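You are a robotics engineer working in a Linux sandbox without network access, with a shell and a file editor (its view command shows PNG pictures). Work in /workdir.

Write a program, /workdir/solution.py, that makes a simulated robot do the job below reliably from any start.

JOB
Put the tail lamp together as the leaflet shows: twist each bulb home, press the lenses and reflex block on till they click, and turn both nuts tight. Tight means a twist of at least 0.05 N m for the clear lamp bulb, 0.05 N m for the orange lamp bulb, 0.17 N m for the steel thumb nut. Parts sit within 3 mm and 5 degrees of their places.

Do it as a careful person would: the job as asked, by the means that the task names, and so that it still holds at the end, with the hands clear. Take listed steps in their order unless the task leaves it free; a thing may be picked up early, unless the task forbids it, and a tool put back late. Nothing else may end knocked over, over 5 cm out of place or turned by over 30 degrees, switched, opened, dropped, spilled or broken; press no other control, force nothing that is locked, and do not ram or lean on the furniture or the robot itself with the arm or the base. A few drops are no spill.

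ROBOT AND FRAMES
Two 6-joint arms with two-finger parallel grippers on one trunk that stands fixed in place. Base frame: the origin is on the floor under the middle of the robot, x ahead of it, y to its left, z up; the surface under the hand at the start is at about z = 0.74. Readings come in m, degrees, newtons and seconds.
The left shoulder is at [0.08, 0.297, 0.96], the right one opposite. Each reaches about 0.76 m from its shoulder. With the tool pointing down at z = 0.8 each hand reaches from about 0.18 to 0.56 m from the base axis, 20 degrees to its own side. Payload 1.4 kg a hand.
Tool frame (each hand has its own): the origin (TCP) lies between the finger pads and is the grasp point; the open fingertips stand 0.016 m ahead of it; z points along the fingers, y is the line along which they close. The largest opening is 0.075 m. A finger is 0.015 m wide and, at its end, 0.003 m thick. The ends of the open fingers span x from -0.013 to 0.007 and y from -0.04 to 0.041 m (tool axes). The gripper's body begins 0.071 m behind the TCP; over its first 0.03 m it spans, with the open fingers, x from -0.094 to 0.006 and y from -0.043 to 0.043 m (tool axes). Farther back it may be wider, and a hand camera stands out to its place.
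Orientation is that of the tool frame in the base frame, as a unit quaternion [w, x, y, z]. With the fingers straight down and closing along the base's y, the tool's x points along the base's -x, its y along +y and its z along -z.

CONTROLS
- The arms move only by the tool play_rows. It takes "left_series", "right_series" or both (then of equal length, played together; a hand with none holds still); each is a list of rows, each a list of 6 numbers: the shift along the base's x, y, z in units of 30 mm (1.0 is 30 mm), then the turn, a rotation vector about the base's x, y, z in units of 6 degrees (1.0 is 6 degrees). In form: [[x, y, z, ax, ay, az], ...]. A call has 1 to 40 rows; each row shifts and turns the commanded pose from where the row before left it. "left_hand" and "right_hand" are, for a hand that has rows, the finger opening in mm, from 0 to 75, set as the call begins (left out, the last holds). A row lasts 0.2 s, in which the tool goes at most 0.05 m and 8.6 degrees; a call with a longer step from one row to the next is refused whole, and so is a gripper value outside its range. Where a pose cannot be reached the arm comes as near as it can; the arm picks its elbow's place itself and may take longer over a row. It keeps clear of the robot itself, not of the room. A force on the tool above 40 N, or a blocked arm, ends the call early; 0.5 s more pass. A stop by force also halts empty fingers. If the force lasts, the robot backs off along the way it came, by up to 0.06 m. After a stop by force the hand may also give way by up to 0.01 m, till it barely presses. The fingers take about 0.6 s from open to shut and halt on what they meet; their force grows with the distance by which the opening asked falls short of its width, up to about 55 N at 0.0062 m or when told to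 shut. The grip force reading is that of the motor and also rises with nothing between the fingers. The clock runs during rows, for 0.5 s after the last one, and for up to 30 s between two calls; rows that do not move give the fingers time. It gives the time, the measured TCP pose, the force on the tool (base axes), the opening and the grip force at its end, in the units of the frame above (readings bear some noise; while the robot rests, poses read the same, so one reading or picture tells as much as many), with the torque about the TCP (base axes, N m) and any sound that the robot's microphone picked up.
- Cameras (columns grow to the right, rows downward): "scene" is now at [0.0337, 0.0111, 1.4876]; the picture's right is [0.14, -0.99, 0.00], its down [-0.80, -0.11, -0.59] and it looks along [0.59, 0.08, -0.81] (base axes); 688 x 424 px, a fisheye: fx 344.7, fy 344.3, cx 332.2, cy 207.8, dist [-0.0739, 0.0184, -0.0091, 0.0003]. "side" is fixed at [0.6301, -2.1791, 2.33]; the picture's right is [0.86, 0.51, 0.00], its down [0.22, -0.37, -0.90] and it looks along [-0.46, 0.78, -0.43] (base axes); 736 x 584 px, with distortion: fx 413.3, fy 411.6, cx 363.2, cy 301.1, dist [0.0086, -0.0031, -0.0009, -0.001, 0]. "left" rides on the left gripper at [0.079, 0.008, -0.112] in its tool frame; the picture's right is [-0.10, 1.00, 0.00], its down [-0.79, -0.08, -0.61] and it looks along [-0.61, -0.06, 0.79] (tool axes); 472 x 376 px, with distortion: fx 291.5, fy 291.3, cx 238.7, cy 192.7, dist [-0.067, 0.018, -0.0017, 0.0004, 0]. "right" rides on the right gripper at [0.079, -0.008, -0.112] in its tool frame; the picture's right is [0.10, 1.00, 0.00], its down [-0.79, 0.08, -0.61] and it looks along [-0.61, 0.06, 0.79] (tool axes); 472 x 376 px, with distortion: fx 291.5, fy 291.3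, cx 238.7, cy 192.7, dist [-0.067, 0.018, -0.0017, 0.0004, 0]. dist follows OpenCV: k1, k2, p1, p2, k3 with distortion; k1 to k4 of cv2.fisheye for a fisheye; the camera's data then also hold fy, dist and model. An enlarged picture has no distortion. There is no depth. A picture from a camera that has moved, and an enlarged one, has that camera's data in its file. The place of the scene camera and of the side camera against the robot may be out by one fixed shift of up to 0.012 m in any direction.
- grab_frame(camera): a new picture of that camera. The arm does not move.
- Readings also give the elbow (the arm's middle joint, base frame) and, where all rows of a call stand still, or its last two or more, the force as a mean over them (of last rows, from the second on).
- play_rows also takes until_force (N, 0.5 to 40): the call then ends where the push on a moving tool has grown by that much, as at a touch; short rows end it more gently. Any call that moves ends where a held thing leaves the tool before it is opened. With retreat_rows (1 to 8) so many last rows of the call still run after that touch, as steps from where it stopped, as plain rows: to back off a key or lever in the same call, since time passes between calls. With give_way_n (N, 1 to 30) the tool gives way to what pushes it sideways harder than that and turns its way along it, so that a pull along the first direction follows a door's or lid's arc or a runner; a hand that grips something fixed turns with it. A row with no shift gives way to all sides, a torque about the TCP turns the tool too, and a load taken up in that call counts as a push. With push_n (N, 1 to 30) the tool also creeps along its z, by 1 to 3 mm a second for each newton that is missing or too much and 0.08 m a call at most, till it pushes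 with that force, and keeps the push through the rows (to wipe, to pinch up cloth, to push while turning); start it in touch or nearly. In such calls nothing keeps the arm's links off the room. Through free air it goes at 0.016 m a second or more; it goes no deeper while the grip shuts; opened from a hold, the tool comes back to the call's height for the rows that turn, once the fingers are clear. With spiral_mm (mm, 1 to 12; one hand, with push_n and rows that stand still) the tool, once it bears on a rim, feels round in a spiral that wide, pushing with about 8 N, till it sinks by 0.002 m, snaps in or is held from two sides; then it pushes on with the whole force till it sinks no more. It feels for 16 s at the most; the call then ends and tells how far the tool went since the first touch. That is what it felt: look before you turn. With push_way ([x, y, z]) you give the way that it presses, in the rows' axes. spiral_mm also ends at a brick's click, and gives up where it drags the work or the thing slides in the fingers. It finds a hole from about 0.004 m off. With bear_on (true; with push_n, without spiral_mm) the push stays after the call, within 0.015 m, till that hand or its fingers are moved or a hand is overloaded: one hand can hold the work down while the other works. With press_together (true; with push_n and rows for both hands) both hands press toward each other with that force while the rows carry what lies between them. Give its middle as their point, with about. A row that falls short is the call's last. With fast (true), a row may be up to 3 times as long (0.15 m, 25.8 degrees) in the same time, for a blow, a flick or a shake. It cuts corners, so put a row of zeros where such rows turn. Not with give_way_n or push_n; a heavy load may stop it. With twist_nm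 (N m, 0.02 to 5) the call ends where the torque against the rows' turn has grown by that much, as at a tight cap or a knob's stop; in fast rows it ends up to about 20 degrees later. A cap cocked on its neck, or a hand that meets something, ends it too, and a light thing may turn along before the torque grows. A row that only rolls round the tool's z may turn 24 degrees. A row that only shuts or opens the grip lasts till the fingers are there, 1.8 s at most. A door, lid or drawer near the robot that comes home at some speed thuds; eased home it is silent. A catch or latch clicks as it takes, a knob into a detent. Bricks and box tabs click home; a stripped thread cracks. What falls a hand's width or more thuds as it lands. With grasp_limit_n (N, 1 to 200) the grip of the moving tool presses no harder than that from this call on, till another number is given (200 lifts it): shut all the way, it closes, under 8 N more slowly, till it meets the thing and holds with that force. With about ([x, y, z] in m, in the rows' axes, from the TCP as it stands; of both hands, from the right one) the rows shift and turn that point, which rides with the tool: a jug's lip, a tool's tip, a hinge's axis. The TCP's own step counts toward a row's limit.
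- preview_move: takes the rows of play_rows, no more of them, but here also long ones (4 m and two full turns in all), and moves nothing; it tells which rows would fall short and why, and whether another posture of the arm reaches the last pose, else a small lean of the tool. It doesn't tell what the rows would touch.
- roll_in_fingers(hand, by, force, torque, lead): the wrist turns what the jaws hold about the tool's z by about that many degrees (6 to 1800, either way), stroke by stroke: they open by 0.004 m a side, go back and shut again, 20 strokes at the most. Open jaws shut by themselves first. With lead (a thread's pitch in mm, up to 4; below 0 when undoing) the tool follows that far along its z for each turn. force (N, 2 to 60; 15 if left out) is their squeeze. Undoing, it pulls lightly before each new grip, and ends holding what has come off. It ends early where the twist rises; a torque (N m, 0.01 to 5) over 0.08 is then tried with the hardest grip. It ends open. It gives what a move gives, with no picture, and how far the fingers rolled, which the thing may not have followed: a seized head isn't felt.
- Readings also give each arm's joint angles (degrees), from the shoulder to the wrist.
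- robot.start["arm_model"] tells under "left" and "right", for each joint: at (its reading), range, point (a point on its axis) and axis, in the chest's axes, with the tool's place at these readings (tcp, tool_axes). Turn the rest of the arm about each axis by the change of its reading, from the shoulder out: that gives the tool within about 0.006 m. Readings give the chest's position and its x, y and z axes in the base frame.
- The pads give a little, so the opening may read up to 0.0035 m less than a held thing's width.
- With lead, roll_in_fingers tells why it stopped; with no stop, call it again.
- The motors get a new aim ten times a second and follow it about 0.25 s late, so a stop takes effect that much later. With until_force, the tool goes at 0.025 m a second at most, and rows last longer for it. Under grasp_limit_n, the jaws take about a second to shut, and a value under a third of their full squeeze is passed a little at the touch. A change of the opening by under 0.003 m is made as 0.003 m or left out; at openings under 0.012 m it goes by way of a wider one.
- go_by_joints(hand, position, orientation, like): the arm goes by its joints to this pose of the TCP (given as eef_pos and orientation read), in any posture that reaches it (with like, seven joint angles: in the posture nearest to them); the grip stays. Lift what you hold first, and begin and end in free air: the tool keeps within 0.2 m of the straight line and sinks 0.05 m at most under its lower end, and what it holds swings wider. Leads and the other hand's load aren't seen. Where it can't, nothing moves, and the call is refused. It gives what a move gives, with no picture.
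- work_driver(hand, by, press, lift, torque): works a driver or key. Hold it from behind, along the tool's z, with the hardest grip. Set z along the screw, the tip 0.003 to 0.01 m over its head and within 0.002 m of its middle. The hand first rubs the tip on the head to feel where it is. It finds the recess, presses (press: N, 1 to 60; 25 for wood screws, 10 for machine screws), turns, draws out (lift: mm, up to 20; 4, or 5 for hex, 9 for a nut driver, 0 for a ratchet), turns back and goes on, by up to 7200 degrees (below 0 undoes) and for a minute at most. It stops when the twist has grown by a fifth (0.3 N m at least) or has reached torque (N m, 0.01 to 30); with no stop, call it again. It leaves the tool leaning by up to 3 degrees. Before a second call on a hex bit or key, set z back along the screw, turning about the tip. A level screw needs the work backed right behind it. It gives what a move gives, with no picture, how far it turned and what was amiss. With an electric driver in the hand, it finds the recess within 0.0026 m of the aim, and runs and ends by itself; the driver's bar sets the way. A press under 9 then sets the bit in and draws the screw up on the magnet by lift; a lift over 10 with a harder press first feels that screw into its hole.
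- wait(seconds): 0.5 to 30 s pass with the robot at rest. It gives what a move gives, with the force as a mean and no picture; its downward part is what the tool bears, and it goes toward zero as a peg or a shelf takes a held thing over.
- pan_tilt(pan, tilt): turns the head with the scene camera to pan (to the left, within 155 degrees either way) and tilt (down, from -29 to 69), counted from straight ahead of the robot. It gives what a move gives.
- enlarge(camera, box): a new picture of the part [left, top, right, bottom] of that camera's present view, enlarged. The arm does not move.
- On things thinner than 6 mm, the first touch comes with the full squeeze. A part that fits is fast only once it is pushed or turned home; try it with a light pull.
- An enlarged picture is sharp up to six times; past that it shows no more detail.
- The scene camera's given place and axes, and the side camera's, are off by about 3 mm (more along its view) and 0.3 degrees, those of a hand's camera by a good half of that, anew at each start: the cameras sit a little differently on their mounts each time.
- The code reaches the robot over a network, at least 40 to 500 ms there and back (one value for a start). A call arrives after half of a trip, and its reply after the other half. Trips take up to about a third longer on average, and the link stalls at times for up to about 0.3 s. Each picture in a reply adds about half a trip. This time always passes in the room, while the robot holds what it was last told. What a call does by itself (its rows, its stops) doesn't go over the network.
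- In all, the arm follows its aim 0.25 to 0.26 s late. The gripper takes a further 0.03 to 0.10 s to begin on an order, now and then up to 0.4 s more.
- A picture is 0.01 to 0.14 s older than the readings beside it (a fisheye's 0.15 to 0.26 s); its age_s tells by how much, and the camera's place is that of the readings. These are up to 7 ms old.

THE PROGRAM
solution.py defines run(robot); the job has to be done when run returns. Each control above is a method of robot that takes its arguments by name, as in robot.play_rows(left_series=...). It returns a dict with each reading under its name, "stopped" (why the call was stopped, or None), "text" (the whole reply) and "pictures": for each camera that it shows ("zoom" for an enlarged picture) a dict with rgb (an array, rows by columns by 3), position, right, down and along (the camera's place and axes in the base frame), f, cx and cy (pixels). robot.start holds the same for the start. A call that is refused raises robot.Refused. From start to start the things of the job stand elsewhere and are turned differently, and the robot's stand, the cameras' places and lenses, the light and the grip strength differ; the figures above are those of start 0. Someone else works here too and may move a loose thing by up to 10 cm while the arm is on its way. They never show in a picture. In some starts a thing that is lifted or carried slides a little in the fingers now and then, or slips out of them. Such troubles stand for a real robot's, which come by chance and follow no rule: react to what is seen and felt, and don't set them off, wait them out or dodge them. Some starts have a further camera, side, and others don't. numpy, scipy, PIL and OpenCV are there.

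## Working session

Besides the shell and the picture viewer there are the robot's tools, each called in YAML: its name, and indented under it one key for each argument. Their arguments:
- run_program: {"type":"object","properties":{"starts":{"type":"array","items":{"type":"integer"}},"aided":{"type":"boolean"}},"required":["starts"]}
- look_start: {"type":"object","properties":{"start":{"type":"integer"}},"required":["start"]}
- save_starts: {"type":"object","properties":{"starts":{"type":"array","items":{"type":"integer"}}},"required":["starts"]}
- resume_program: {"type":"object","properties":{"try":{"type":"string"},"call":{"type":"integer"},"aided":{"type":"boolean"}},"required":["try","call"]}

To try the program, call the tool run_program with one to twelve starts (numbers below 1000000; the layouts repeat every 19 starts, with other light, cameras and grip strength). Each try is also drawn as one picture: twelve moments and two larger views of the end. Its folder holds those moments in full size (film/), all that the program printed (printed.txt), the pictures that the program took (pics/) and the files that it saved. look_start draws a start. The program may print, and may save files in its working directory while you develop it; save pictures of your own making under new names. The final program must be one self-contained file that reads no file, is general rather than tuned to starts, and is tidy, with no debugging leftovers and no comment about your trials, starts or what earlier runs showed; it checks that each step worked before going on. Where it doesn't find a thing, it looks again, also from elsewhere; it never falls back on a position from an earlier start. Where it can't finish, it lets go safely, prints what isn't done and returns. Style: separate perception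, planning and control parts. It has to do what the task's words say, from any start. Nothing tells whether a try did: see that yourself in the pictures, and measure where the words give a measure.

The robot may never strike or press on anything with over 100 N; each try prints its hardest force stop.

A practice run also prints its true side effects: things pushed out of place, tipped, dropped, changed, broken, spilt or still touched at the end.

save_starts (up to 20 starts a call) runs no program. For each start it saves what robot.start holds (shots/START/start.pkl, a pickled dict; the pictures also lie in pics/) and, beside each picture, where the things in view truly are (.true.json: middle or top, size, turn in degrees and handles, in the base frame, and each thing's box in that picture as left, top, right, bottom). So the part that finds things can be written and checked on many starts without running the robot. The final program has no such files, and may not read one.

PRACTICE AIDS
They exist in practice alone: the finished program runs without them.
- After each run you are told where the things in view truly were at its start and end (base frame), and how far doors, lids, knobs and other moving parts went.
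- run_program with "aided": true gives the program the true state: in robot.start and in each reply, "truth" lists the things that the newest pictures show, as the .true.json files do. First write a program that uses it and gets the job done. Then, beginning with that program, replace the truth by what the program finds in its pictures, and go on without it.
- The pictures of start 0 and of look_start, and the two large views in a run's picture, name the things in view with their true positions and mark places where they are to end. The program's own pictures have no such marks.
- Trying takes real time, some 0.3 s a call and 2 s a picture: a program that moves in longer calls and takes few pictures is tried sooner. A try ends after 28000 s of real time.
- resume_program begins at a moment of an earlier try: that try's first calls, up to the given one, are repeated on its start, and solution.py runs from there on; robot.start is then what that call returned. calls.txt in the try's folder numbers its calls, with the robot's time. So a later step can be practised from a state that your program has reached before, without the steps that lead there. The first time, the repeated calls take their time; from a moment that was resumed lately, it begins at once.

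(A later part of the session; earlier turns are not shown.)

```bash
cd /workdir && cat src/d_vision.py src/e_survey.py
```

```text
# =============================================================================
# Perception: pictures, and laying the shapes' edges onto them
# =============================================================================

OPPONENTS = np.array([[1 / 3, 1 / 3, 1 / 3], [0.6, -0.6, 0.0], [0.4, 0.4, -0.8]], np.float32)
PLAIN_EDGE = 0.02       # the contrast at which an edge is as likely as not
EDGE_NOISE = 1.5        # pixels, for each point of an edge


class View:
    """A picture without distortion, and the pose of its camera (axes: right, down, along)."""

    def __init__(self, picture, frame):
        self.rgb, self.frame = picture["rgb"], frame
        self.focal, self.centre = picture["f"], np.array([picture["cx"], picture["cy"]])
        self.size = np.array(self.rgb.shape[1::-1])
        self.smooth = cv2.GaussianBlur(self.rgb.astype(np.float32), (0, 0), 0.7)

    @property
    def eye(self):
        return self.frame[:3, 3]

    def project(self, points):
        local = carry(inverse(self.frame), points)
        depth = np.maximum(local[..., 2], 1e-4)
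        return self.centre + self.focal * local[..., :2] / depth[..., None], depth

    def contains(self, pixels, border=3):
        return np.all((pixels > border) & (pixels < self.size - 1 - border), axis=-1)

    def may_show(self, thing):
        pixel, depth = self.project(thing.middle)
        return depth < thing.shape.radius or self.contains(pixel, -1.5 * self.focal * thing.shape.radius / depth)

    def colours(self, pixels):
        return cv2.remap(self.smooth, pixels.astype(np.float32), None, cv2.INTER_LINEAR,
                         borderMode=cv2.BORDER_REPLICATE)

    def contrast(self, pixels, normals, reach):
        """Edge strength at whole steps from -reach to reach along each normal."""
        lines = pixels[:, None] + np.arange(-reach - 1, reach + 2)[:, None] * normals[:, None]
        along = normals[:, None, ::-1] * [1.3, -1.3]
        colour = (self.colours(lines - along) + self.colours(lines) + self.colours(lines + along)) / 3
        slope = (colour[:, 2:] - colour[:, :-2]) @ OPPONENTS.T / 2
        level = cv2.blur(colour.mean(-1), (15, 1))[:, 1:-1]
        return np.linalg.norm(slope, axis=-1) / (level + 30)


class Outline:
    """The edge points that some things, each carried by a motion, should show in a view."""

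    def __init__(self, view, things, screens=(), motions=None, spacing=3.0):
        self.view, self.things, self.motions = view, things, motions or [np.eye(4)] * len(things)
        placed = [thing.at(motion @ thing.frame) for thing, motion in zip(things, self.motions)]
        rows = [np.zeros((0, 8))]
        for index, thing in enumerate(placed):
            if not view.may_show(thing):
                continue
            points, normals, weights, lengths = thing.shape.contours(carry(inverse(thing.frame), view.eye))
            points, normals = carry(thing.frame, points), normals @ thing.frame[:3, :3].T
            pixels, depth = view.project(points)
            steps = np.cumsum(np.minimum(lengths * view.focal / depth / spacing, 1))
            keep = (np.diff(np.floor(steps), prepend=0) > 0) & view.contains(pixels) & (depth > 0.03)
            row = np.column_stack([points, normals, weights, np.full(len(points), index)])[keep]
            rows.append(row[~thing.hides(view.eye, row[:, :3], -0.8 * MM)])
        rows = np.vstack(rows)
        for index, thing in enumerate([*placed, *screens]):
            rows = rows[~thing.hides(view.eye, rows[:, :3], thing.swell, among=rows[:, 7] != index)]
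        self.points, self.planes, self.weights = rows[:, :3], rows[:, 3:6], rows[:, 6]
        self.owners = rows[:, 7].astype(int)
        flat = self.planes @ view.frame[:3, :2]
        self.normals = flat / np.linalg.norm(flat, axis=1, keepdims=True)
        self.scale = view.focal / view.project(self.points)[1] / np.linalg.norm(flat, axis=1)

    def jacobian(self, pivot):
        """Pixels that each point moves across its edge for a small shift and turn about the pivot."""
        return np.hstack([self.planes, np.cross(self.points - pivot, self.planes)]) * self.scale[:, None]

    def contrast(self, reach, motions=None):
        """Edge strength across each point, with the things carried by other motions if these are given."""
        points = self.points
        if motions:
            steps = np.array([new @ inverse(old) for new, old in zip(motions, self.motions)])[self.owners]
            points = np.einsum("nij,nj->ni", steps[:, :3, :3], points) + steps[:, :3, 3]
        return self.view.contrast(self.view.project(points)[0], self.normals, reach)


def spread(shift, angle, axes=None):
    """Covariance of a pose from the deviations of its shift and turn, along these axes."""
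    basis = np.kron(np.eye(2), np.eye(3) if axes is None else axes)
    return basis @ np.diag(np.r_[np.ones(3) * shift, np.ones(3) * angle] ** 2) @ basis.T


def small_motion(step, pivot):
    return shifted(turned(np.eye(4), step[3:], pivot), step[:3])


def edge_peaks(contrast):
    """How sure an edge is at each inner step of the profiles (0 to 1), and its exact place."""
    before, here, after = contrast[:, :-2], contrast[:, 1:-1], contrast[:, 2:]
    sure = np.where((here >= before) & (here > after), here ** 2 / (here ** 2 + PLAIN_EDGE ** 2), 0)
    reach = here.shape[1] // 2
    fraction = 0.5 * (after - before) / np.maximum(2 * here - before - after, 1e-6)
    return sure, np.arange(-reach, reach + 1) + np.clip(fraction, -0.5, 0.5)


class Leeway:
    """How some things may lie otherwise than thought: the covariance of their common motion about a pivot.

    A fit leaves the motion that it found in state, in deviations of that covariance."""

    def __init__(self, things, pivot, covariance):
        values, vectors = np.linalg.eigh(covariance)
        free = values > 1e-12
        self.things, self.pivot = things, np.array(pivot)
        self.root = vectors[:, free] * np.sqrt(values[free])
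        self.state = np.zeros(free.sum())

    @property
    def motion(self):
        return small_motion(self.root @ self.state, self.pivot)

    @property
    def surprise(self):
        return np.linalg.norm(self.state)

    def jacobian(self, outline):
        moved = np.array([thing in self.things for thing in outline.things])
        return outline.jacobian(self.pivot) * moved[outline.owners, None]

    def apply(self):
        for thing in self.things:
            thing.frame = self.motion @ thing.frame


def sliding(things, shift, angle):
    """Leeway of things that stay level."""
    return Leeway(things, things[0].middle, spread([shift, shift, 0], [0, 0, angle]))


@dataclass
class Fit:
    information: np.ndarray     # what the picture tells about the motion of the first leeway
    matched: dict               # for each thing, the weight of the edge points found
    expected: dict              # and of those looked for

    def sought(self, things=None):
        return sum(self.expected.get(thing, 0) for thing in things or self.expected)

    def support(self, things=None):
        return sum(self.matched.get(thing, 0) for thing in things or self.expected) / (self.sought(things) + 2)


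def coarse_step(outline, leeway):
    """The best of many motions within a leeway."""
    moves, count = leeway.jacobian(outline) @ leeway.root, len(leeway.state)
    some = np.flatnonzero(moves.any(1))
    if len(some) < 8:
        return np.zeros(count)
    some = some[::len(some) // 300 + 1]
    moves, weights = moves[some].astype(np.float32), outline.weights[some] / outline.weights[some].sum()
    reach = int(np.clip(3 * np.percentile(np.linalg.norm(moves, axis=1), 80) + 3, 5, 70))
    sure = edge_peaks(outline.contrast(reach + 1)[some])[0] ** 2
    sizes, modes = np.linalg.eigh(moves.T @ (moves * weights[:, None]))
    sizes = np.sqrt(np.maximum(sizes, 1e-6))
    random = np.random.default_rng(0)
    best, width, starts = np.zeros((1, count)), 1.3 * sizes.max(), np.arange(len(moves)) * sure.shape[1]
    while True:
        blur = max(width / 4, 1.0)
        kernel = np.exp(-0.5 * (np.arange(-int(3 * blur), int(3 * blur) + 1) / blur) ** 2)
        padded = np.pad(sure, ((0, 0), (len(kernel) // 2,) * 2))
        soft = np.max([padded[:, i:i + sure.shape[1]] * k for i, k in enumerate(kernel)], axis=0)
        soft[:, [0, -1]] = 0
        noise = random.normal(size=(250 * count, count)) * np.minimum(width / sizes, 1.3 if len(best) == 1 else 0.5)
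        tries = np.vstack([best, best[random.integers(len(best), size=len(noise))] + noise @ modes.T])
        columns = np.clip(tries.astype(np.float32) @ moves.T + reach + 0.5, 0, 2 * reach).astype(np.int32)
        score = soft.ravel()[columns + starts] @ weights - 0.004 * np.sum(tries ** 2, 1)
        best = tries[np.argsort(-score)[:25]]
        if width < 2:
            return best[0]
        width /= 2


def align(view, things, screens, leeways, searches=1):
    """Uses the leeways to lay the things' edges onto those in the view; screens only hide.

    The first few leeways are searched widely, one after the other; the rest only follow near edges."""
    def motions():
        found = [(leeway.things, leeway.motion) for leeway in leeways]
        return [functools.reduce(np.matmul, [motion for moved, motion in found if thing in moved], np.eye(4))
                for thing in things]

    outline = Outline(view, things, screens, motions())
    for leeway in leeways[:searches]:
        leeway.state = leeway.state + coarse_step(outline, leeway)
        outline = Outline(view, things, screens, motions())
    if len(outline.points) < 8:
        return Fit(np.zeros((6, 6)), {}, {})
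    moves = np.hstack([leeway.jacobian(outline) @ leeway.root for leeway in leeways])
    ends = np.cumsum([len(leeway.state) for leeway in leeways])
    rows = np.arange(len(moves))
    for width in (3.0, 2.2, 1.6, 1.2, 0.9, 0.9, 0.9):
        contrast = outline.contrast(8, motions())
        sure, places = edge_peaks(contrast)
        choice = (sure * np.sqrt(contrast[:, 1:-1]) * np.exp(-0.5 * (places / (1.3 * width)) ** 2)).argmax(1)
        sure, offsets = sure[rows, choice], places[rows, choice]
        state, change = np.concatenate([leeway.state for leeway in leeways]), np.zeros(ends[-1])
        for _ in range(3):
            trust = outline.weights * sure * np.exp(-0.5 * ((offsets - moves @ change) / width) ** 2) / EDGE_NOISE ** 2
            change = np.linalg.solve(moves.T @ (moves * trust[:, None]) + np.eye(ends[-1]),
                                     moves.T @ (trust * offsets) - state)
        for leeway, part in zip(leeways, np.split(state + change, ends[:-1])):
            leeway.state = part

    first, others = (part * np.sqrt(trust)[:, None] for part in (leeways[0].jacobian(outline), moves[:, ends[0]:]))
    shared = others.T @ first
    information = first.T @ first - shared.T @ np.linalg.solve(others.T @ others + np.eye(len(shared)), shared)
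    found = outline.weights * np.minimum(sure / 0.4, 1) ** 2 * (np.abs(offsets - moves @ change) < 1.3)
    return Fit(information, *(dict(zip(things, np.bincount(outline.owners, weights, len(things))))
                              for weights in (found, outline.weights)))
# =============================================================================
# Perception: finding things on the table
# =============================================================================

# Kind and colour of all there is to find, the plainest first.
INVENTORY = ([("plate", "grey"), ("rim", "grey"), ("lens", "red"), ("lens", "red"), ("lens", "orange"),
              ("block", "red"), ("lens", "clear")] + [("reflector", "grey")] * 4
             + [("rack", "wood"), ("bulb", "orange")] + [("bulb", "clear")] * 3 + [("nut", "grey")] * 2)

# How each kind can lie: its tilt about its y axis, and the headings to try, in degrees.
LIES = {"plate": [(0, range(0, 360, 3))], "rim": [(0, range(0, 360, 3))], "rack": [(0, range(0, 180, 4))],
        "lens": [(0, range(0, 90, 6))], "block": [(0, range(0, 180, 8))],
        "reflector": [(0, [0])], "bulb": [(80, range(0, 360, 12))], "nut": [(0, [0])]}


def ramp(values, low, high):
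    return np.clip((values - low) / (high - low), 0, 1)


def disc(radius):
    return cv2.getStructuringElement(cv2.MORPH_ELLIPSE, (2 * int(radius) + 1,) * 2)


class Chart(View):
    """Pictures from one eye, joined into a view straight down on which a pixel is a millimetre of table."""

    DIRECTIONS = 8

    def __init__(self, views, low, high):
        eye, axes = views[0].eye, np.array([-EY, -EX, -EZ]).T
        size = tuple(np.round(np.subtract(high, low) / MM).astype(int)[::-1])
        focal, centre = (eye[2] - TABLE) / MM, ((high - eye[:2]) / MM)[::-1]
        total = np.zeros((*size[::-1], 4), np.float32)
        for view in views:
            to_chart, to_view = (np.array([[f, 0, c[0]], [0, f, c[1]], [0, 0, 1]])
                                 for f, c in ((focal, centre), (view.focal, view.centre)))
            weight = np.outer(*(ramp(np.minimum(np.arange(n), np.arange(n)[::-1]), 0, 40) for n in view.size[::-1]))
            weight = weight * (view.focal / focal) ** 4
            total += cv2.warpPerspective(np.dstack([view.rgb * weight[..., None], weight]).astype(np.float32),
                                         to_chart @ axes.T @ view.frame[:3, :3] @ np.linalg.inv(to_view), size)
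        super().__init__({"rgb": total[..., :3] / (total[..., 3:] + 1e-12), "f": focal, "cx": centre[0],
                          "cy": centre[1]}, pose(eye, axes))
        self.tints = self._tints()

    def _tints(self):
        """How well each pixel has each colour, judged against the table's own."""
        logs = np.log(cv2.GaussianBlur(self.rgb, (0, 0), 1.2) + 6)
        red, blue, light = logs[..., 0] - logs[..., 1], logs[..., 2] - logs[..., 1], logs[..., 1]
        tan = ((red - blue > 0.12) & (red > -0.06) & (red < 0.25) & (light > np.log(80)))[::5, ::5]
        red, blue, light = (layer - (np.median(layer[::5, ::5][tan]) if tan.any() else 0)
                            for layer in (red, blue, light))
        grey = ramp(blue - red, 0.05, 0.14) * (red < 0.03) * (light > -2.6)
        return {"table": (np.abs(red) < 0.05) & (np.abs(blue) < 0.07) & (light > -0.9), "grey": grey,
                "clear": grey * ramp(light, -0.8, -0.5), "pale": grey * (light > -0.25),
                "red": ramp(red, 0.2, 0.4) * (blue > -0.22 * red),
                "orange": ramp(red, 0.2, 0.33) * (blue < -0.22 * red),
                "brass": ramp(-blue, 0.15, 0.4) * ramp(red + 0.3 * blue, 0.1, 0.0) * ramp(red, 0.4, 0.3),
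                "wood": ramp(red - blue, 0.08, 0.18) * ramp(red - blue, 0.9, 0.6) * (blue < -0.03)}

    def on_table(self, pixels, height=0.0):
        """The places at some height over the table that these pixels show."""
        scale = (self.eye[2] - TABLE - height) / self.focal
        return self.eye[:2] + (self.centre - pixels)[..., ::-1] * scale

    def silhouette(self, things):
        mask = np.zeros(self.size[::-1], np.uint8)
        for thing in things:
            for solid in thing.shape.solids:
                pixels = self.project(carry(thing.frame, solid.corners))[0]
                cv2.fillConvexPoly(mask, cv2.convexHull(pixels.clip(-9999, 9999).round().astype(np.int32)), 1)
        return mask

    def region(self, outline):
        """Mask of an outline on the table."""
        pixels = self.project(np.column_stack([outline, np.full(len(outline), TABLE)]))[0]
        return cv2.fillPoly(np.zeros(self.size[::-1], np.uint8), [pixels.round().astype(np.int32)], 1)

    def _largest_outline(self, mask):
        outlines = cv2.findContours(mask, cv2.RETR_EXTERNAL, cv2.CHAIN_APPROX_SIMPLE)[0]
        return self.on_table(cv2.convexHull(max(outlines, key=cv2.contourArea))[:, 0]) if outlines else None

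    def table_outline(self):
        return self._largest_outline(cv2.morphologyEx(self.tints["table"].astype(np.uint8), cv2.MORPH_OPEN, disc(4)))

    def leaflet_outline(self, table):
        """The part of the table that the leaflet covers: a pale patch wider than any part."""
        pale = self.region(table) & (self.tints["pale"] > 0.5)
        pale = cv2.morphologyEx(cv2.morphologyEx(pale, cv2.MORPH_CLOSE, disc(3)), cv2.MORPH_OPEN, disc(4))
        covered = self.region(table) & ~cv2.morphologyEx(self.tints["table"].astype(np.uint8), cv2.MORPH_OPEN, disc(3))
        core = cv2.distanceTransform(covered, cv2.DIST_L2, 3) > 55
        near = cv2.distanceTransform((~(core & (pale > 0))).astype(np.uint8), cv2.DIST_L2, 3) < 85
        return self._largest_outline(pale & near)

    def edges(self):
        """For each direction of the normal, how sure an edge is at or next to each pixel."""
        mixed = self.smooth @ OPPONENTS.T
        level = cv2.blur(mixed[..., 0], (15, 15)) + 30
        across, down = (cv2.Sobel(mixed, cv2.CV_32F, *order, scale=1 / 8) for order in ((1, 0), (0, 1)))
        xx, xy, yy = (np.einsum("ijk,ijk->ij", a, b) for a, b in ((across, across), (across, down), (down, down)))
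        strength = np.hypot(xx - yy, 2 * xy) + 1e-9
        sure = strength / (strength + (1.5 * PLAIN_EDGE * level) ** 2)
        angles = np.arange(self.DIRECTIONS, dtype=np.float32) * 2 * np.pi / self.DIRECTIONS
        layers = (sure * ramp(((xx - yy) * np.cos(a) + 2 * xy * np.sin(a)) / strength, 0.4, 0.85) for a in angles)
        return [cv2.GaussianBlur(cv2.dilate(layer, disc(1)), (0, 0), 1.0) for layer in layers]


class Finder:
    """Looks for things in a chart, on the table and outside of what the known things cover."""

    BORDER = 300

    def __init__(self, chart, table, leaflet, known):
        self.chart, self.known = chart, list(known)
        self.area = chart.region(table) > (0 if leaflet is None else cv2.dilate(chart.region(leaflet), disc(3)))
        self.edges = [np.pad(layer, self.BORDER) for layer in chart.edges]

    def find(self, kind, colour):
        """The likeliest such thing and how sure it is (0 to 1), or None."""
        covered = cv2.dilate(self.chart.silhouette(self.known), disc(2)) > 0
        thing = Thing(kind, SHAPES[kind], np.eye(4), colour=colour)
        racked = [other.frame @ pose((x * MM, 0, RACK_FLOOR * MM)) for other in self.known
                  if other.kind == "rack" and kind == "bulb" for x in RACK_HOLES]
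        racked = [frame for frame in racked if all(np.linalg.norm(other.position - frame[:3, 3]) > 8 * MM
                                                   for other in self.known)]
        free = self.area & ~covered
        tints = {name: np.pad(self.chart.tints[name] * free, self.BORDER) for name in {colour, "brass"}}
        guesses = [self._match(thing.at(frame), tints, reach)
                   for frame, reach in self._proposals(thing, self.chart.tints[colour] * free)]
        frames = [frame for _, frame in sorted(guesses, key=lambda guess: -guess[0])[:5]] + racked
        return max((self._confirm(thing.at(frame)) for frame in frames), key=lambda found: found[1], default=None)

    def _proposals(self, thing, tint):
        """Poses near the blobs of the right colour and size, and how many pixels to search around each."""
        small = cv2.resize(tint.astype(np.float32), None, fx=0.25, fy=0.25, interpolation=cv2.INTER_AREA)
        length, width = np.ptp(thing.shape.corners, axis=0)[:2] / MM / 4
        for tilt, headings in LIES[thing.kind]:
            turns = [turn(EZ * angle * DEG) @ turn(EY * tilt * DEG) for angle in headings]
            height = carry(resting(thing.shape, turns[0]), thing.shape.middle)[2] - TABLE
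            if length > 3 * width:
                peaks = [(*self._peaks(small, self._stencil(thing.shape, rotation), 1)[0], rotation)
                         for rotation in turns]
                peaks = sorted(peaks, key=lambda peak: -peak[0])[:10]
            else:
                stencil = np.pad(disc(np.sqrt(length * width) / 2), 4)
                peaks = [(*peak, rotation) for peak in self._peaks(small, stencil, 5) for rotation in turns]
            for score, pixel, rotation in peaks:
                if score > 0.12:
                    yield resting(thing.shape, rotation, self.chart.on_table(pixel * 4 + 1.5, height)), \
                        int(14 + height / MM)

    @staticmethod
    def _stencil(shape, rotation):
        half = int(shape.radius / MM / 4) + 4
        stencil = np.zeros((2 * half + 1,) * 2, np.uint8)
        for solid in shape.solids:
            pixels = half - ((solid.corners - shape.middle) @ rotation.T)[:, 1::-1] / MM / 4
            cv2.fillConvexPoly(stencil, cv2.convexHull(pixels.round().astype(np.int32)), 1)
        return stencil

    @staticmethod
    def _peaks(tint, stencil, count):
        """Where a colour best fills a stencil and leaves its surroundings free."""
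        around = cv2.dilate(stencil, disc(4)) - cv2.dilate(stencil, disc(1))
        scores = cv2.filter2D(tint, -1, stencil / stencil.sum() - 0.8 * around / around.sum(),
                              borderType=cv2.BORDER_CONSTANT)
        peaks = []
        for _ in range(count):
            _, score, _, pixel = cv2.minMaxLoc(scores)
            peaks.append((score, np.array(pixel)))
            cv2.circle(scores, pixel, len(stencil) // 2 - 1, -1, -1)
        return peaks

    def _colour_spots(self, thing):
        """Pixels within a thing's picture, by the colour that they should have."""
        spots = {}
        for index, solid in enumerate(thing.shape.solids):
            corners = solid.corners[::len(solid.corners) // 12 + 1]
            points = np.vstack([solid.middle + share * (corners - solid.middle) for share in (0.4, 0.8)])
            name = "brass" if (thing.kind, index) == ("bulb", 0) else thing.colour
            spots.setdefault(name, []).extend(self.chart.project(carry(thing.frame, points))[0])
        return spots

    def _gather(self, layers, pixels, weights, reach):
        """The weighted mean of these layers at these pixels, for each common shift within reach."""
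        total = np.zeros((2 * reach + 1,) * 2, np.float32)
        corners = (np.round(pixels).astype(int) + self.BORDER - reach).clip(0, self.chart.size + self.BORDER)
        for layer, (u, v), weight in zip(layers, corners.tolist(), weights):
            total += layer[v:v + 2 * reach + 1, u:u + 2 * reach + 1] * weight
        return total / max(sum(weights), 1)

    def _match(self, thing, tints, reach):
        """The best score of a thing shifted within reach, and its pose there."""
        outline = Outline(self.chart, [thing], spacing=max(thing.shape.radius / MM / 12, 4))
        ways = np.round(np.arctan2(*outline.normals.T[::-1]) / np.pi * Chart.DIRECTIONS).astype(int)
        score = self._gather([self.edges[way % Chart.DIRECTIONS] for way in ways],
                             self.chart.project(outline.points)[0], outline.weights.tolist(), reach)
        score += 0.4 * np.mean([self._gather(itertools.repeat(tints[name]), pixels, [1] * len(pixels), reach)
                                for name, pixels in self._colour_spots(thing).items()], axis=0)
        _, best, _, step = cv2.minMaxLoc(score)
        place = self.chart.on_table(self.chart.project(thing.middle)[0] + step - reach, thing.middle[2] - TABLE)
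        return best, shifted(thing.frame, np.r_[place - thing.middle[:2], 0])

    def _confirm(self, thing):
        """Fits a thing closely; its height is left free for the fit, as the eye's own is not exact."""
        ray = unit(thing.middle - self.chart.eye)
        nearer = Leeway([thing], thing.middle, np.outer(np.r_[ray, 0, 0, 0], np.r_[ray, 0, 0, 0]) * (10 * MM) ** 2)
        slide = sliding([thing], 2 * MM, 4 * MM / thing.shape.radius)
        fit = align(self.chart, [thing], self.known, [slide, nearer])
        slide.apply()
        return thing, fit.support() * min(self.colour_share(thing) / 0.45, 1)

    def colour_share(self, thing):
        """How much of a thing's picture has the right colour and belongs to no like-coloured known thing."""
        taken = self.chart.silhouette([other for other in self.known if other is not thing
                                       and (other.kind != "rack" or thing.kind != "bulb")])
        shares = []
        for name, pixels in self._colour_spots(thing).items():
            u, v = np.clip(np.round(pixels).astype(int), 0, self.chart.size - 1).T
            shares.append(np.mean(self.chart.tints[name][v, u] * (self.area[v, u] > taken[v, u])))
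        return min(shares)
```

```bash
cd /workdir && cat src/f_bench.py src/g_plan.py
```

```text
# =============================================================================
# Planning: what is where, and what goes where
# =============================================================================


@dataclass(eq=False)
class Seat:
    """A part's place on the plate or in the rack. Heights are those of the part's foot."""
    name: str
    kind: str
    colour: str
    x: float
    height: float       # where the part comes to rest
    mouths: tuple       # where it can catch on its way down
    base: str = "plate"
    thing: Thing = None
    fast: bool = False


def lamp_steps():
    """The leaflet's steps in their order; the seats of one step may be filled in any order."""
    def seats(kind, places, height, *mouths):
        return [Seat(f"{name} {kind}", kind, colour, x * MM, height * MM, tuple(mouth * MM for mouth in mouths))
                for name, x, colour in places]

    def bays(*colours):
        return [place for place in zip(("STOP", "TURN", "BACK", "TAIL"), BAYS, colours) if place[2]]

    return [seats("reflector", bays(*["grey"] * 4), REFLECTOR_FOOT, SOCKET_TOP),
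            seats("bulb", bays(None, "orange", None, None), BULB_FOOT, SOCKET_TOP),
            seats("bulb", bays("clear", None, "clear", "clear"), BULB_FOOT, SOCKET_TOP),
            seats("lens", bays("red", "orange", "clear", "red"), PLATE_TOP + 1, REFLECTOR_FOOT + 22.6, BOSS_TOP),
            seats("block", [("reflex", BLOCK_BAY, "red")], PLATE_TOP + 1, BOSS_TOP),
            seats("rim", [("lamp", 0, "grey")], PLATE_TOP, PLATE_TOP + 57.7),
            seats("nut", zip(("left", "right"), STUDS, ["grey"] * 2), STUD_TOP - 7, STUD_TOP)]


def rack_seats():
    return [Seat("rack hole", "bulb", "any", x * MM, RACK_FLOOR * MM, (RACK_TOP * MM,), "rack") for x in RACK_HOLES]


class Bench:
    """All that is known about the table and the things on it."""

    def __init__(self):
        self.things = []
        self.table = self.leaflet = None        # outlines on the table's plane
        self.steps = lamp_steps()

    @property
    def seats(self):
        return [seat for step in self.steps for seat in step]

    def first(self, kind):
        return next((thing for thing in self.things if thing.kind == kind), None)

    @property
    def plate(self):
        return self.first("plate")

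    @property
    def fitted(self):
        return [seat.thing for seat in self.seats if seat.thing]

    @property
    def lamp(self):
        return [self.plate] + self.fitted if self.plate else []

    @property
    def loose(self):
        return [thing for thing in self.things if thing not in self.lamp]

    def missing(self):
        wanted = list(INVENTORY)
        for thing in self.things:
            wanted.remove((thing.kind, thing.colour))
        return wanted

    def place_of(self, seat):
        return self.first(seat.base).frame @ pose((seat.x, 0, seat.height))

    def forget(self, thing):
        self.things.remove(thing)
        for seat in self.seats:
            if seat.thing is thing:
                seat.thing, seat.fast = None, False


class Terrain:
    """How high things stand on each square millimetre, drawn with several margins around them."""

    LOW, SIZE = np.array([-0.45, -1.0]), np.array([1550, 2000])
    MARGINS = (0, 2, 4, 7, 11)
    CHEST = [(-0.2, -0.36), (0.15, -0.36), (0.15, 0.36), (-0.2, 0.36)]

    def __init__(self, bench, without=()):
        blocks = [(205, np.array(self.CHEST))] + ([] if bench.leaflet is None else [(240, bench.leaflet)])
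        for thing in bench.things:
            if thing not in without:
                bodies = [carry(thing.frame, solid.corners) for solid in thing.shape.solids]
                blocks += [((corners[:, 2].max() - TABLE) / MM, corners[:, :2]) for corners in bodies]
        self.heights = np.zeros((len(self.MARGINS), *self.SIZE), np.uint8)
        for top, corners in sorted(blocks, key=lambda block: block[0]):
            outline = cv2.convexHull(np.round((corners - self.LOW)[:, ::-1] / MM * 16).astype(np.int32))
            for layer, margin in zip(self.heights, self.MARGINS):
                cv2.fillConvexPoly(layer, outline, round(top + margin), shift=4)
                if margin:
                    cv2.polylines(layer, [outline], True, round(top + margin), 2 * margin, shift=4)

    def headroom(self, points, levels):
        """How far each point lies above the things, with the margin of its level."""
        cells = np.clip(((points[..., :2] - self.LOW) / MM + 0.5).astype(np.int32), 0, self.SIZE - 1)
        return points[..., 2] - TABLE - self.heights[levels, cells[..., 0], cells[..., 1]] * MM

    def crowding(self, tools, opening, mirror):
        """For each pose of the hand: 0 where it has plenty of room, up to infinity where it touches."""
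        skin, levels = hand_skin(opening, mirror)
        points = skin @ tools[:, :3, :3].transpose(0, 2, 1) + tools[:, None, :3, 3]
        cost = np.where((points[..., 2] < TABLE + (1 + 2.5 * levels) * MM).any(1), np.inf, 0.0)
        for extra, price in enumerate((np.inf, 1.5, 0.7)):
            cost[(self.headroom(points, levels + extra) < 0).any(1)] += price
        return cost


@functools.cache
def skin_of(shape, *spacings):
    """Points on each solid of a shape; the last spacing holds for all further solids."""
    return [solid.surface(spacings[min(index, len(spacings) - 1)] * MM) for index, solid in enumerate(shape.solids)]


def hand_skin(opening, mirror):
    """Points on the hand in tool axes, and the level of margin that each needs."""
    groups = [(points + EY * side * opening / 2, int(index > 1)) for side in (-1, 1)
              for index, points in enumerate(skin_of(FINGERS[side], 4, 5, 9, 14))]
    groups += [(points, 2) for points in skin_of(PALM, 22, 40) + skin_of(BOOMS[mirror], 12, 9)]
    return (np.vstack([points for points, _ in groups]),
            np.concatenate([np.full(len(points), level) for points, level in groups]))
# =============================================================================
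# Planning: grasps, the way of a part to its seat, and the arm's paths
# =============================================================================

WIDEST = 0.075
GAPS = ((15 * MM, 0.0), (8 * MM, 0.8))      # how much wider than a part the fingers open, and the cost of that
HOP_COST = 3.0


@dataclass(eq=False)
class Grasp:
    """A way to hold a part: the tool's poses in the part's frame, all alike by the part's symmetry."""
    tools: np.ndarray
    width: float
    cost: float = 0.0
    seats: bool = True      # whether the part can be seated while so held


def leaning(point, bearing, lean, pad=(0, 0, 0)):
    """The tool, leant from the vertical towards a bearing, with a spot of its pads at a point."""
    return pose(point, turn(EZ * bearing) @ turn(-EY * lean) @ DOWN) @ pose(np.negative(pad))


def fingertips_at(point, bearing, lean):
    """The tool with its lowest corner as high as a point and the end of its pads right above that."""
    lowest = max(9 * np.cos(lean) + x * np.sin(lean) for x in (-3, 7.5)) * MM
    return leaning(np.add(point, EZ * lowest), bearing, lean, PAD)


@functools.cache
def grasps_of(kind):
    def around(tool, count, cants=(0,)):
        return np.array([pose(rotation=turn(EZ * 2 * np.pi * step / count))
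                         @ turned(tool, np.cross(tool[:3, 1], EZ) * cant * DEG)
                         for step in range(count) for cant in cants])

    leans = np.arange(-20, 51, 5) * DEG
    if kind == "bulb":
        return [Grasp(around(leaning(EZ * GLASS_MIDDLE * MM, 0, lean, PAD), 36), 25 * MM, seats=abs(lean) < 1)
                for lean in np.r_[-130:-50:10, -50:51:5, 60:131:10] * DEG]
    if kind == "reflector":
        return [Grasp(around(leaning(EZ * 18 * MM, 0, lean, PAD), 36), 49.5 * MM) for lean in leans]
    if kind == "nut":
        return [Grasp(around(fingertips_at(EZ * 3 * MM, 0, lean), 36), 21 * MM) for lean in leans]
    if kind == "lens":
        return [Grasp(around(fingertips_at(EZ * 44 * MM, 0, lean), 4), 57.6 * MM) for lean in leans]
    if kind == "block":
        return [Grasp(around(fingertips_at(EZ * 11 * MM, bearing * DEG, lean), 2, (0, -4, 4)), width * MM)
                for bearing, width in ((0, 57.6), (90, 23.6)) for lean in leans]
    return [Grasp(around(fingertips_at(np.array([x, -side * back, 2]) * MM, side * 90 * DEG, lean), 1),
                  width * MM, back / 25, seats=x > 150)
            for x, width in ((161.3, 42.9), (-162.3, 40.9)) for side in (-1, 1) for back in (0, 18) for lean in leans]


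def reach_cost(arm, tools):
    """How awkward each pose is for an arm that comes down to it from above; infinite out of reach."""
    raised = tools.copy()
    raised[..., 2, 3] += 0.07
    joints, room = arm.solve(tools)
    room = np.minimum(room, arm.solve(raised)[1])
    slant = np.arccos(np.clip(-tools[..., 2, 2], -1, 1))
    cost = (3 * np.exp(-np.maximum(room, 0) / (4 * DEG)) + (slant / (45 * DEG)) ** 2
            + 0.3 * (joints[..., 5] / (90 * DEG)) ** 2)
    return np.where(room > 1 * DEG, cost, np.inf)


def free_places(bench, terrain, thing):
    """Poses on bare table in which a part could be put down on its way."""
    tilt = LIES[thing.kind][0][0]
    headings = {"bulb": range(0, 360, 15), "lens": range(0, 90, 15), "block": range(0, 180, 20),
                "rim": range(0, 360, 15)}.get(thing.kind, [0])
    spots = np.array(list(itertools.product(np.arange(0.24, 0.68, 0.04), np.arange(-0.7, 0.7, 0.04), [0])))
    edges = ConvexHull(bench.table).equations
    skin = np.vstack(skin_of(thing.shape, 14))
    places = []
    for angle in headings:
        frame = resting(thing.shape, turn(EZ * angle * DEG) @ turn(EY * tilt * DEG))
        points = spots[:, None] + carry(frame, skin) * [1, 1, 0] + EZ * (TABLE + MM / 2)
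        free = (terrain.headroom(points, -1) > 0).all(1)
        free[free] = (points[free][..., :2] @ edges[:, :2].T + edges[:, 2] < -0.03).all((1, 2))
        places += [shifted(frame, spot) for spot in spots[free]]
    return places


@dataclass
class Hop:
    """One pick and one placement: into a seat, or (with no seat) onto the table."""
    cost: float
    thing: Thing
    arm: "Arm"
    grasp: Grasp
    take: np.ndarray        # the tool in the part's frame as it is picked up
    opening: float
    seat: Seat
    place: np.ndarray
    leave: np.ndarray       # the tool in the frame of the place


class Router:
    """Finds the cheapest chain of hops that brings a part into one of some seats.

    A stop is a place of the part, a hold is an arm with a grasp. Room for the hand is looked
    at only for the stops that a cheapest chain would use."""

    def __init__(self, bench, arms, thing, seats, shunned=()):
        self.thing, self.terrain = thing, Terrain(bench, [thing])
        self.holds = [(arm, grasp) for arm in arms for grasp in grasps_of(thing.kind)]
        rack = [seat for seat in rack_seats() if thing.kind == "bulb" and bench.first("rack")
                and self.terrain.headroom(carry(bench.place_of(seat), EZ * 0.02), 0) > 0]
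        table = free_places(bench, self.terrain, thing)
        self.seats = [None, *seats, *rack] + [None] * len(table)
        self.places = np.array([thing.frame] + [bench.place_of(seat) for seat in (*seats, *rack)] + table)
        self.goals = 1 + np.arange(len(seats))
        self.costs = np.stack([self._reach(arm, grasp) for arm, grasp in self.holds], axis=1)
        self.costs[1:1 + len(seats) + len(rack), [not grasp.seats for _, grasp in self.holds]] = np.inf
        self.shunned, self.details = shunned, {}

    def _reach(self, arm, grasp):
        rows = np.einsum("pi,tij->ptj", self.places[:, 2, :3], grasp.tools[:, :3, :3])
        stops, ways = np.nonzero((np.abs(rows[..., 1]) < 0.2) & (rows[..., 2] < -0.6))
        costs = np.full(rows.shape[:2], np.inf)
        costs[stops, ways] = reach_cost(arm, self.places[stops] @ grasp.tools[ways])
        return costs.min(1) + grasp.cost

    def _examine(self, stop):
        """Replaces the hopeful costs at a stop by the true ones."""
        self.details[stop] = {}
        for index in np.flatnonzero(np.isfinite(self.costs[stop])):
            arm, grasp = self.holds[index]
            tools = self.places[stop] @ grasp.tools
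            reach = reach_cost(arm, tools) + grasp.cost + 8 * np.abs(tools[:, 2, 1])
            for tool in self.shunned:
                reach += 2 * (np.abs(tools - tool).max((1, 2)) < 0.25)
            ways = np.flatnonzero(np.isfinite(reach) & (np.abs(tools[:, 2, 1]) < 0.2))
            options = [(np.inf, 0, 0)]
            for gap, price in ((3 * MM, 0.0),) if stop in self.goals else GAPS:
                opening = min(grasp.width + gap, WIDEST)
                costs = reach[ways] + price + self.terrain.crowding(tools[ways], opening, arm.mirror)
                options += zip(costs, ways, itertools.repeat(opening))
            self.costs[stop, index], *self.details[stop][index] = min(options)

    def _cheapest_chain(self):
        """Cost, stops and first hold of the cheapest chain by the costs known so far."""
        remaining = np.full(len(self.places), np.inf)
        remaining[self.goals] = 0
        for _ in range(4):
            leaving = self.costs + remaining[:, None]
            taking = self.costs + leaving.min(0) + HOP_COST
            remaining = np.minimum(remaining, taking.min(1))
        stops = [0]
        while stops[-1] not in self.goals and np.isfinite(remaining[0]):
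            stops.append(leaving[:, taking[stops[-1]].argmin()].argmin())
        return remaining[0], stops, taking[0].argmin()

    def first_hop(self, limit=np.inf):
        """The first hop of the cheapest chain, or None if none costs less than the limit."""
        while True:
            cost, self.chain, index = self._cheapest_chain()
            if cost >= limit:
                return None
            fresh = [stop for stop in self.chain if stop not in self.details]
            if not fresh:
                break
            for stop in fresh:
                self._examine(stop)
        stop, (arm, grasp) = self.chain[1], self.holds[index]
        (take, opening), (leave, _) = self.details[0][index], self.details[stop][index]
        return Hop(cost, self.thing, arm, grasp, grasp.tools[take], opening,
                   self.seats[stop], self.places[stop], grasp.tools[leave])


def plan_hop(bench, arms, seats, shunned=()):
    """The next hop for whichever loose part is most easily brought into one of these seats."""
    best = None
    for thing in bench.loose:
        fitting = [seat for seat in seats if (seat.kind, seat.colour) == (thing.kind, thing.colour)]
        if fitting:
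            best = Router(bench, arms, thing, fitting, shunned).first_hop(best.cost if best else np.inf) or best
    return best


@dataclass
class Stroke:
    """A clockwise turn of the hand about an upright axis, from one bearing to a lower one."""
    cost: float
    arm: "Arm"
    lean: float
    start: float
    end: float


def twisting_tool(thing, bearing, lean):
    if thing.kind == "bulb":
        return leaning(thing.position + EZ * GLASS_MIDDLE * MM, bearing, lean, PAD)
    return fingertips_at(thing.position + EZ * 3 * MM, bearing, lean)


def plan_stroke(bench, arms, thing, opening, wanted):
    """The best stroke for twisting a seated part; it need not be longer than wanted."""
    terrain, step = Terrain(bench, [thing]), 4 * DEG
    bearings, strokes = np.arange(-np.pi, np.pi, step), []
    for arm, lean in itertools.product(arms, np.arange(0, 46, 5) * DEG):
        tools = np.array([twisting_tool(thing, bearing, lean) for bearing in bearings])
        reach = reach_cost(arm, tools)
        tools[:, 2, 3] += 3 * MM
        costs = reach + terrain.crowding(tools, opening, arm.mirror)
        for count in range(6, int(wanted / step) + 2):
            worst = ndimage.maximum_filter1d(costs, count, mode="constant", cval=np.inf, origin=-(count // 2))
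            first = worst.argmin()
            cost = worst[first] + 3 * wanted / ((count - 1) * step) + abs(lean - 14 * DEG)
            strokes.append(Stroke(cost, arm, lean, bearings[first] + (count - 1) * step, bearings[first]))
    return min((stroke for stroke in strokes if np.isfinite(stroke.cost)), key=lambda s: s.cost, default=None)


def plan_press(bench, arms, thing, point):
    """The arm and pose for pressing down on a point of a part with shut fingers."""
    terrain, options = Terrain(bench, [thing]), []
    tools = np.array([leaning(point, bearing * DEG, lean * DEG, FINGERTIP)
                      for bearing in range(-120, 121, 10) for lean in range(5, 46, 5)])
    for arm in arms:
        lever = np.linalg.norm((tools[:, :3, :3] @ [0.044, 0, 0.25])[:, :2], axis=1)
        costs = reach_cost(arm, tools) + terrain.crowding(tools, 0.0, arm.mirror) + 20 * lever
        options.append((costs.min(), arm, tools[costs.argmin()]))
    cost, arm, tool = min(options, key=lambda option: option[0])
    return (arm, tool) if np.isfinite(cost) else None
```

```bash
cd /workdir && cat src/h_arm.py dev/lib.py dev/build.py dev/plan_test.py
```

```text
# =============================================================================
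# Control: the arms
# =============================================================================

WIDEST = 0.075
STILL = [0.0] * 6


class Calibration:
    """Kalman filter for the way from an arm's readings to where its tool truly is.

    Its state: an offset for each joint, the sag of four joints under their load, the place of the
    arm's root, and a rest that holds only near the posture in which it was seen."""

    REST = np.r_[[0.7 * MM] * 3, [0.2 * DEG] * 3]
    MASSES = (1.2, 0.8, 0.4, 0.8)       # at the elbow, the two wrist joints and in the gripper

    def __init__(self, kinematics):
        self.kinematics = kinematics
        self.state = np.r_[np.zeros(6), np.array([0.05, 0.02, 0.35, 0.05]) * DEG, np.zeros(12)]
        self.covariance = np.diag(np.r_[np.array([0.7, 1.0, 1.0, 2.0, 2.0, 2.0]) * DEG,
                                        np.array([0.04, 0.05, 0.3, 0.3]) * DEG,
                                        [6 * MM] * 2, 3 * MM, [0.3 * DEG] * 3, self.REST] ** 2)
        self.seen_at = np.zeros(6)

    def loads(self, joints):
        tool, points, axes = self.kinematics.chain(joints)
        masses = zip(self.MASSES, (points[2], points[3], points[4], points[5] + 0.07 * tool[:3, 2]), (2, 3, 4, 6))
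        moments = sum(mass * (place - points) * (np.arange(6) < count)[:, None] for mass, place, count in masses)
        return np.sum(axes * np.cross(moments, -9.8 * EZ), axis=1)[1:5]

    def offsets(self, joints):
        return self.state[:6] + np.r_[0, self.state[6:10] * self.loads(joints), 0]

    def nearness(self, joints):
        return np.exp(-np.linalg.norm(joints - self.seen_at) / (60 * DEG))

    @property
    def root(self):
        return small_motion(self.state[10:16], self.kinematics.root)

    def true_pose(self, read):
        joints = self.kinematics.solve(read)[0]
        tool = self.root @ self.kinematics.forward(joints + self.offsets(joints))
        return small_motion(self.state[16:] * self.nearness(joints), tool[:3, 3]) @ tool

    def read_pose(self, tool):
        joints = self.kinematics.solve(inverse(self.root) @ tool)[0]
        rest = self.state[16:] * self.nearness(joints - self.offsets(joints))
        joints = self.kinematics.solve(inverse(self.root) @ small_motion(-rest, tool[:3, 3]) @ tool)[0]
        return self.kinematics.forward(joints - self.offsets(joints - self.offsets(joints)))

    def _sensitivity(self, joints):
        """Moves the filter's rest to this posture; gives the tool's shift and turn for a change of state."""
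        keep = np.r_[np.ones(16), np.full(6, 0.97 * self.nearness(joints))]
        self.state = self.state * np.r_[np.ones(16), np.full(6, self.nearness(joints))]
        self.covariance = (self.covariance * np.outer(keep, keep)
                           + np.diag(np.r_[np.zeros(16), self.REST ** 2] * (1 - keep ** 2)))
        self.seen_at = joints
        true = joints + self.offsets(joints)
        jacobian, root = self.kinematics.jacobian(true), np.eye(6)
        root[:3, 3:] = np.cross(np.eye(3), self.kinematics.forward(true)[:3, 3] - self.kinematics.root).T
        return np.hstack([jacobian, jacobian[:, 1:5] * self.loads(joints), root, np.eye(6)])

    def doubt(self, read):
        """Covariance of the true pose about the TCP."""
        sensitivity = self._sensitivity(self.kinematics.solve(read)[0])
        return sensitivity @ self.covariance @ sensitivity.T

    def learn(self, read, seen, information):
        """Takes in that the tool was seen at this pose."""
        for final in (False, True):
            sensitivity = self._sensitivity(self.kinematics.solve(read)[0])
            doubt = sensitivity @ self.covariance @ sensitivity.T
            gain = self.covariance @ sensitivity.T @ np.linalg.inv(doubt)
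            self.state = self.state + gain @ np.concatenate(difference(seen, self.true_pose(read)))
            if final:
                left = np.linalg.inv(np.linalg.inv(doubt) + information)
                self.covariance = self.covariance - gain @ (doubt - left) @ gain.T


class Arm:
    """One arm: what it reads, where it truly is, and its plain moves."""

    def __init__(self, link, side):
        self.link, self.side = link, side
        self.kinematics = Kinematics(side)
        self.calibration = Calibration(self.kinematics)
        self.command = self.read
        self.held, self.grip = None, None       # the thing in the fingers and its pose in tool axes

    def reading(self, name):
        return self.link.readings[f"{self.side}_{name}"]

    @property
    def read(self):
        w, x, y, z = self.reading("orientation")
        return pose(self.reading("eef_pos"), Rotation.from_quat([x, y, z, w]).as_matrix())

    @property
    def tool(self):
        return self.calibration.true_pose(self.read)

    @property
    def opening(self):
        return self.reading("opening")

    def solve(self, tools):
        """Joints and their room for true poses."""
        offsets = self.calibration.offsets(np.array([0, 45, 70, 45, 0, 0]) * DEG)
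        return self.kinematics.solve(inverse(self.calibration.root) @ tools, offsets)

    def forward(self, joints):
        return self.calibration.root @ self.kinematics.forward(joints)

    def hand(self):
        return hand_things(self.tool, self.opening, self.kinematics.mirror)

    def body(self):
        """The hand and the links, as things that hide others."""
        _, points, axes = self.kinematics.chain(self.solve(self.tool)[0])
        links = []
        for shape, start, end in zip((LINK, LINK, WRIST), points[1:4], points[2:5]):
            z = unit(end - start)
            frame = pose(start, np.stack([np.cross(axes[1], z), axes[1], z], axis=1))
            links.append(Thing("arm", shape, self.calibration.root @ frame, 10 * MM))
        return self.hand() + links

    def play(self, commands, opening=None, pause=0, stride=0.04, **options):
        """Leads the commanded pose through these poses, given as the arm reads them."""
        rows, last = [], self.command
        for command in commands:
            shift, angle = difference(command, last)
            count = int(max(np.linalg.norm(shift) / stride, np.linalg.norm(angle) / (8.3 * DEG))) + 1
            rows += [(np.r_[shift / 0.03, angle / (6 * DEG)] / count).tolist()] * count
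            last = command
        rows += [STILL] * (pause or not rows)
        if opening is not None:
            options[f"{self.side}_hand"] = float(np.clip(opening, 0, WIDEST) / MM)
        for first in range(0, len(rows), 40):
            reply = self.link.call("play_rows", **{f"{self.side}_series": rows[first:first + 40]}, **options)
            if reply["stopped"] or "out of reach" in reply["text"]:
                self.command = self.read
                return False
        self.command = last
        return True

    def follow(self, tools, **options):
        """Leads the tool through these true poses."""
        return self.play([self.calibration.read_pose(tool) for tool in tools], **options)

    def nudge(self, shift, angle=(0, 0, 0), **options):
        return self.play([turned(shifted(self.command, shift), angle)], **options)
import os; os.environ['OMP_NUM_THREADS']='1'; os.environ['OPENBLAS_NUM_THREADS']='1'
import glob,pickle,time,sys,json
for f in sorted(glob.glob('/workdir/src/*.py')): exec(compile(open(f).read(),f,'exec'))
np.set_printoptions(precision=1,suppress=True,linewidth=200)
cv2.setNumThreads(1)
def cam_frame(p):
    U,_,V=np.linalg.svd(np.stack([p['right'],p['down'],p['along']],1)); return pose(p['position'],U@V)
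def read_pose(r,s):
    w,x,y,z=r[s+'_orientation']; return pose(r[s+'_eef_pos'],Rotation.from_quat([x,y,z,w]).as_matrix())
SETS=[*range(19,37),56]
def load(s): return pickle.load(open(f'/workdir/data/s{s}.pkl','rb'))
def overlay(view,things,screens=(),k=1,colour=(0,255,0),im=None):
    if im is None: im=cv2.resize(np.ascontiguousarray(view.rgb[...,::-1]).astype(np.uint8),None,fx=k,fy=k,interpolation=cv2.INTER_CUBIC if k>1 else cv2.INTER_AREA)
    o=Outline(view,things,screens)
    for p in (view.project(o.points)[0]+.5)*k-.5: cv2.circle(im,(int(round(p[0])),int(round(p[1]))),0 if k<2 else 1,colour,-1)
    return im
def grid(ims,cols):
    H=max(i.shape[0] for i in ims); W=max(i.shape[1] for i in ims); M=np.zeros((-(-len(ims)//cols)*H,cols*W,3),np.uint8)
    for k,i in enumerate(ims): M[k//cols*H:k//cols*H+i.shape[0],k%cols*W:k%cols*W+i.shape[1]]=i
    return M
import sys,glob
# usage: build.py [files...]: concatenates into solution.py
fs=sys.argv[1:] or sorted(glob.glob('/workdir/src/*.py'))
open('/workdir/solution.py','w').write('\n\n\n'.join(open(f).read().strip('\n') for f in fs)+'\n')
compile(open('/workdir/solution.py').read(),'s','exec')
exec(open('/workdir/dev/lib.py').read())
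class A:
    def __init__(s,side): s.side=side; s.kinematics=Kinematics(side); s.mirror=s.kinematics.mirror; s.solve=s.kinematics.solve; s.forward=s.kinematics.forward
def lean(T): return round(float(np.arctan2(-T[2,0],-T[2,2])/DEG))
def bench_of(s):
    W=pickle.load(open(f'/workdir/data/w{s}.pkl','rb')); b=Bench(); b.table=W['table']; b.leaflet=W['leaflet']; b.things=[Thing(k,SHAPES[k],F,colour=c) for k,c,F in W['things']]; return b
arms=[A(s) for s in SIDES]
if __name__=='__main__':
  for s in [int(a) for a in sys.argv[1:]] or range(19):
    b=bench_of(s); out=[]; t0=time.time(); n=0; tm=0
    for step in b.steps:
        out.append('|'+step[0].kind[:3])
        while any(not x.thing for x in step):
            t1=time.time(); h=plan_hop(b,arms,[x for x in step if not x.thing]); tm=max(tm,time.time()-t1)
            if h is None:
                out.append('NONE')
                x=[x for x in step if not x.thing][0]; c=[t for t in b.loose if (t.kind,t.colour)==(x.kind,x.colour)]
                if not c: break
                t=c[0]; t.frame=b.place_of(x)
            else:
                n+=1; t=h.thing; x=h.seat; out.append('%s%d>%d%s'%(h.arm.side[0].upper(),lean(t.frame@h.take),lean(h.place@h.leave),'t' if not x else 'k' if x.base=='rack' else '(%.0f)'%(h.cost-3))); t.frame=h.place
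            if x and x.base=='plate':
                x.thing=t
                if t.kind in('bulb','nut'):
                    if t.kind=='nut': t.frame=shifted(t.frame,-EZ*.006)
                    k=plan_stroke(b,arms,t,.033 if t.kind=='bulb' else .029,(100 if t.kind=='bulb' else 200)*DEG); out[-1]+='~%s%d/%d'%(k.arm.side[0],round((k.start-k.end)/DEG),round(k.lean/DEG)) if k else '~NONE'
                if t.kind in('lens','block'):
                    k=plan_press(b,arms,t,carry(t.frame,EZ*t.shape.corners[:,2].max())); out[-1]+='!%s%d'%(k[0].side[0],lean(k[1])) if k else '!NONE'
    print(s,'%.0fs/%.0f'%(time.time()-t0,tm),n,*out,flush=True)
```

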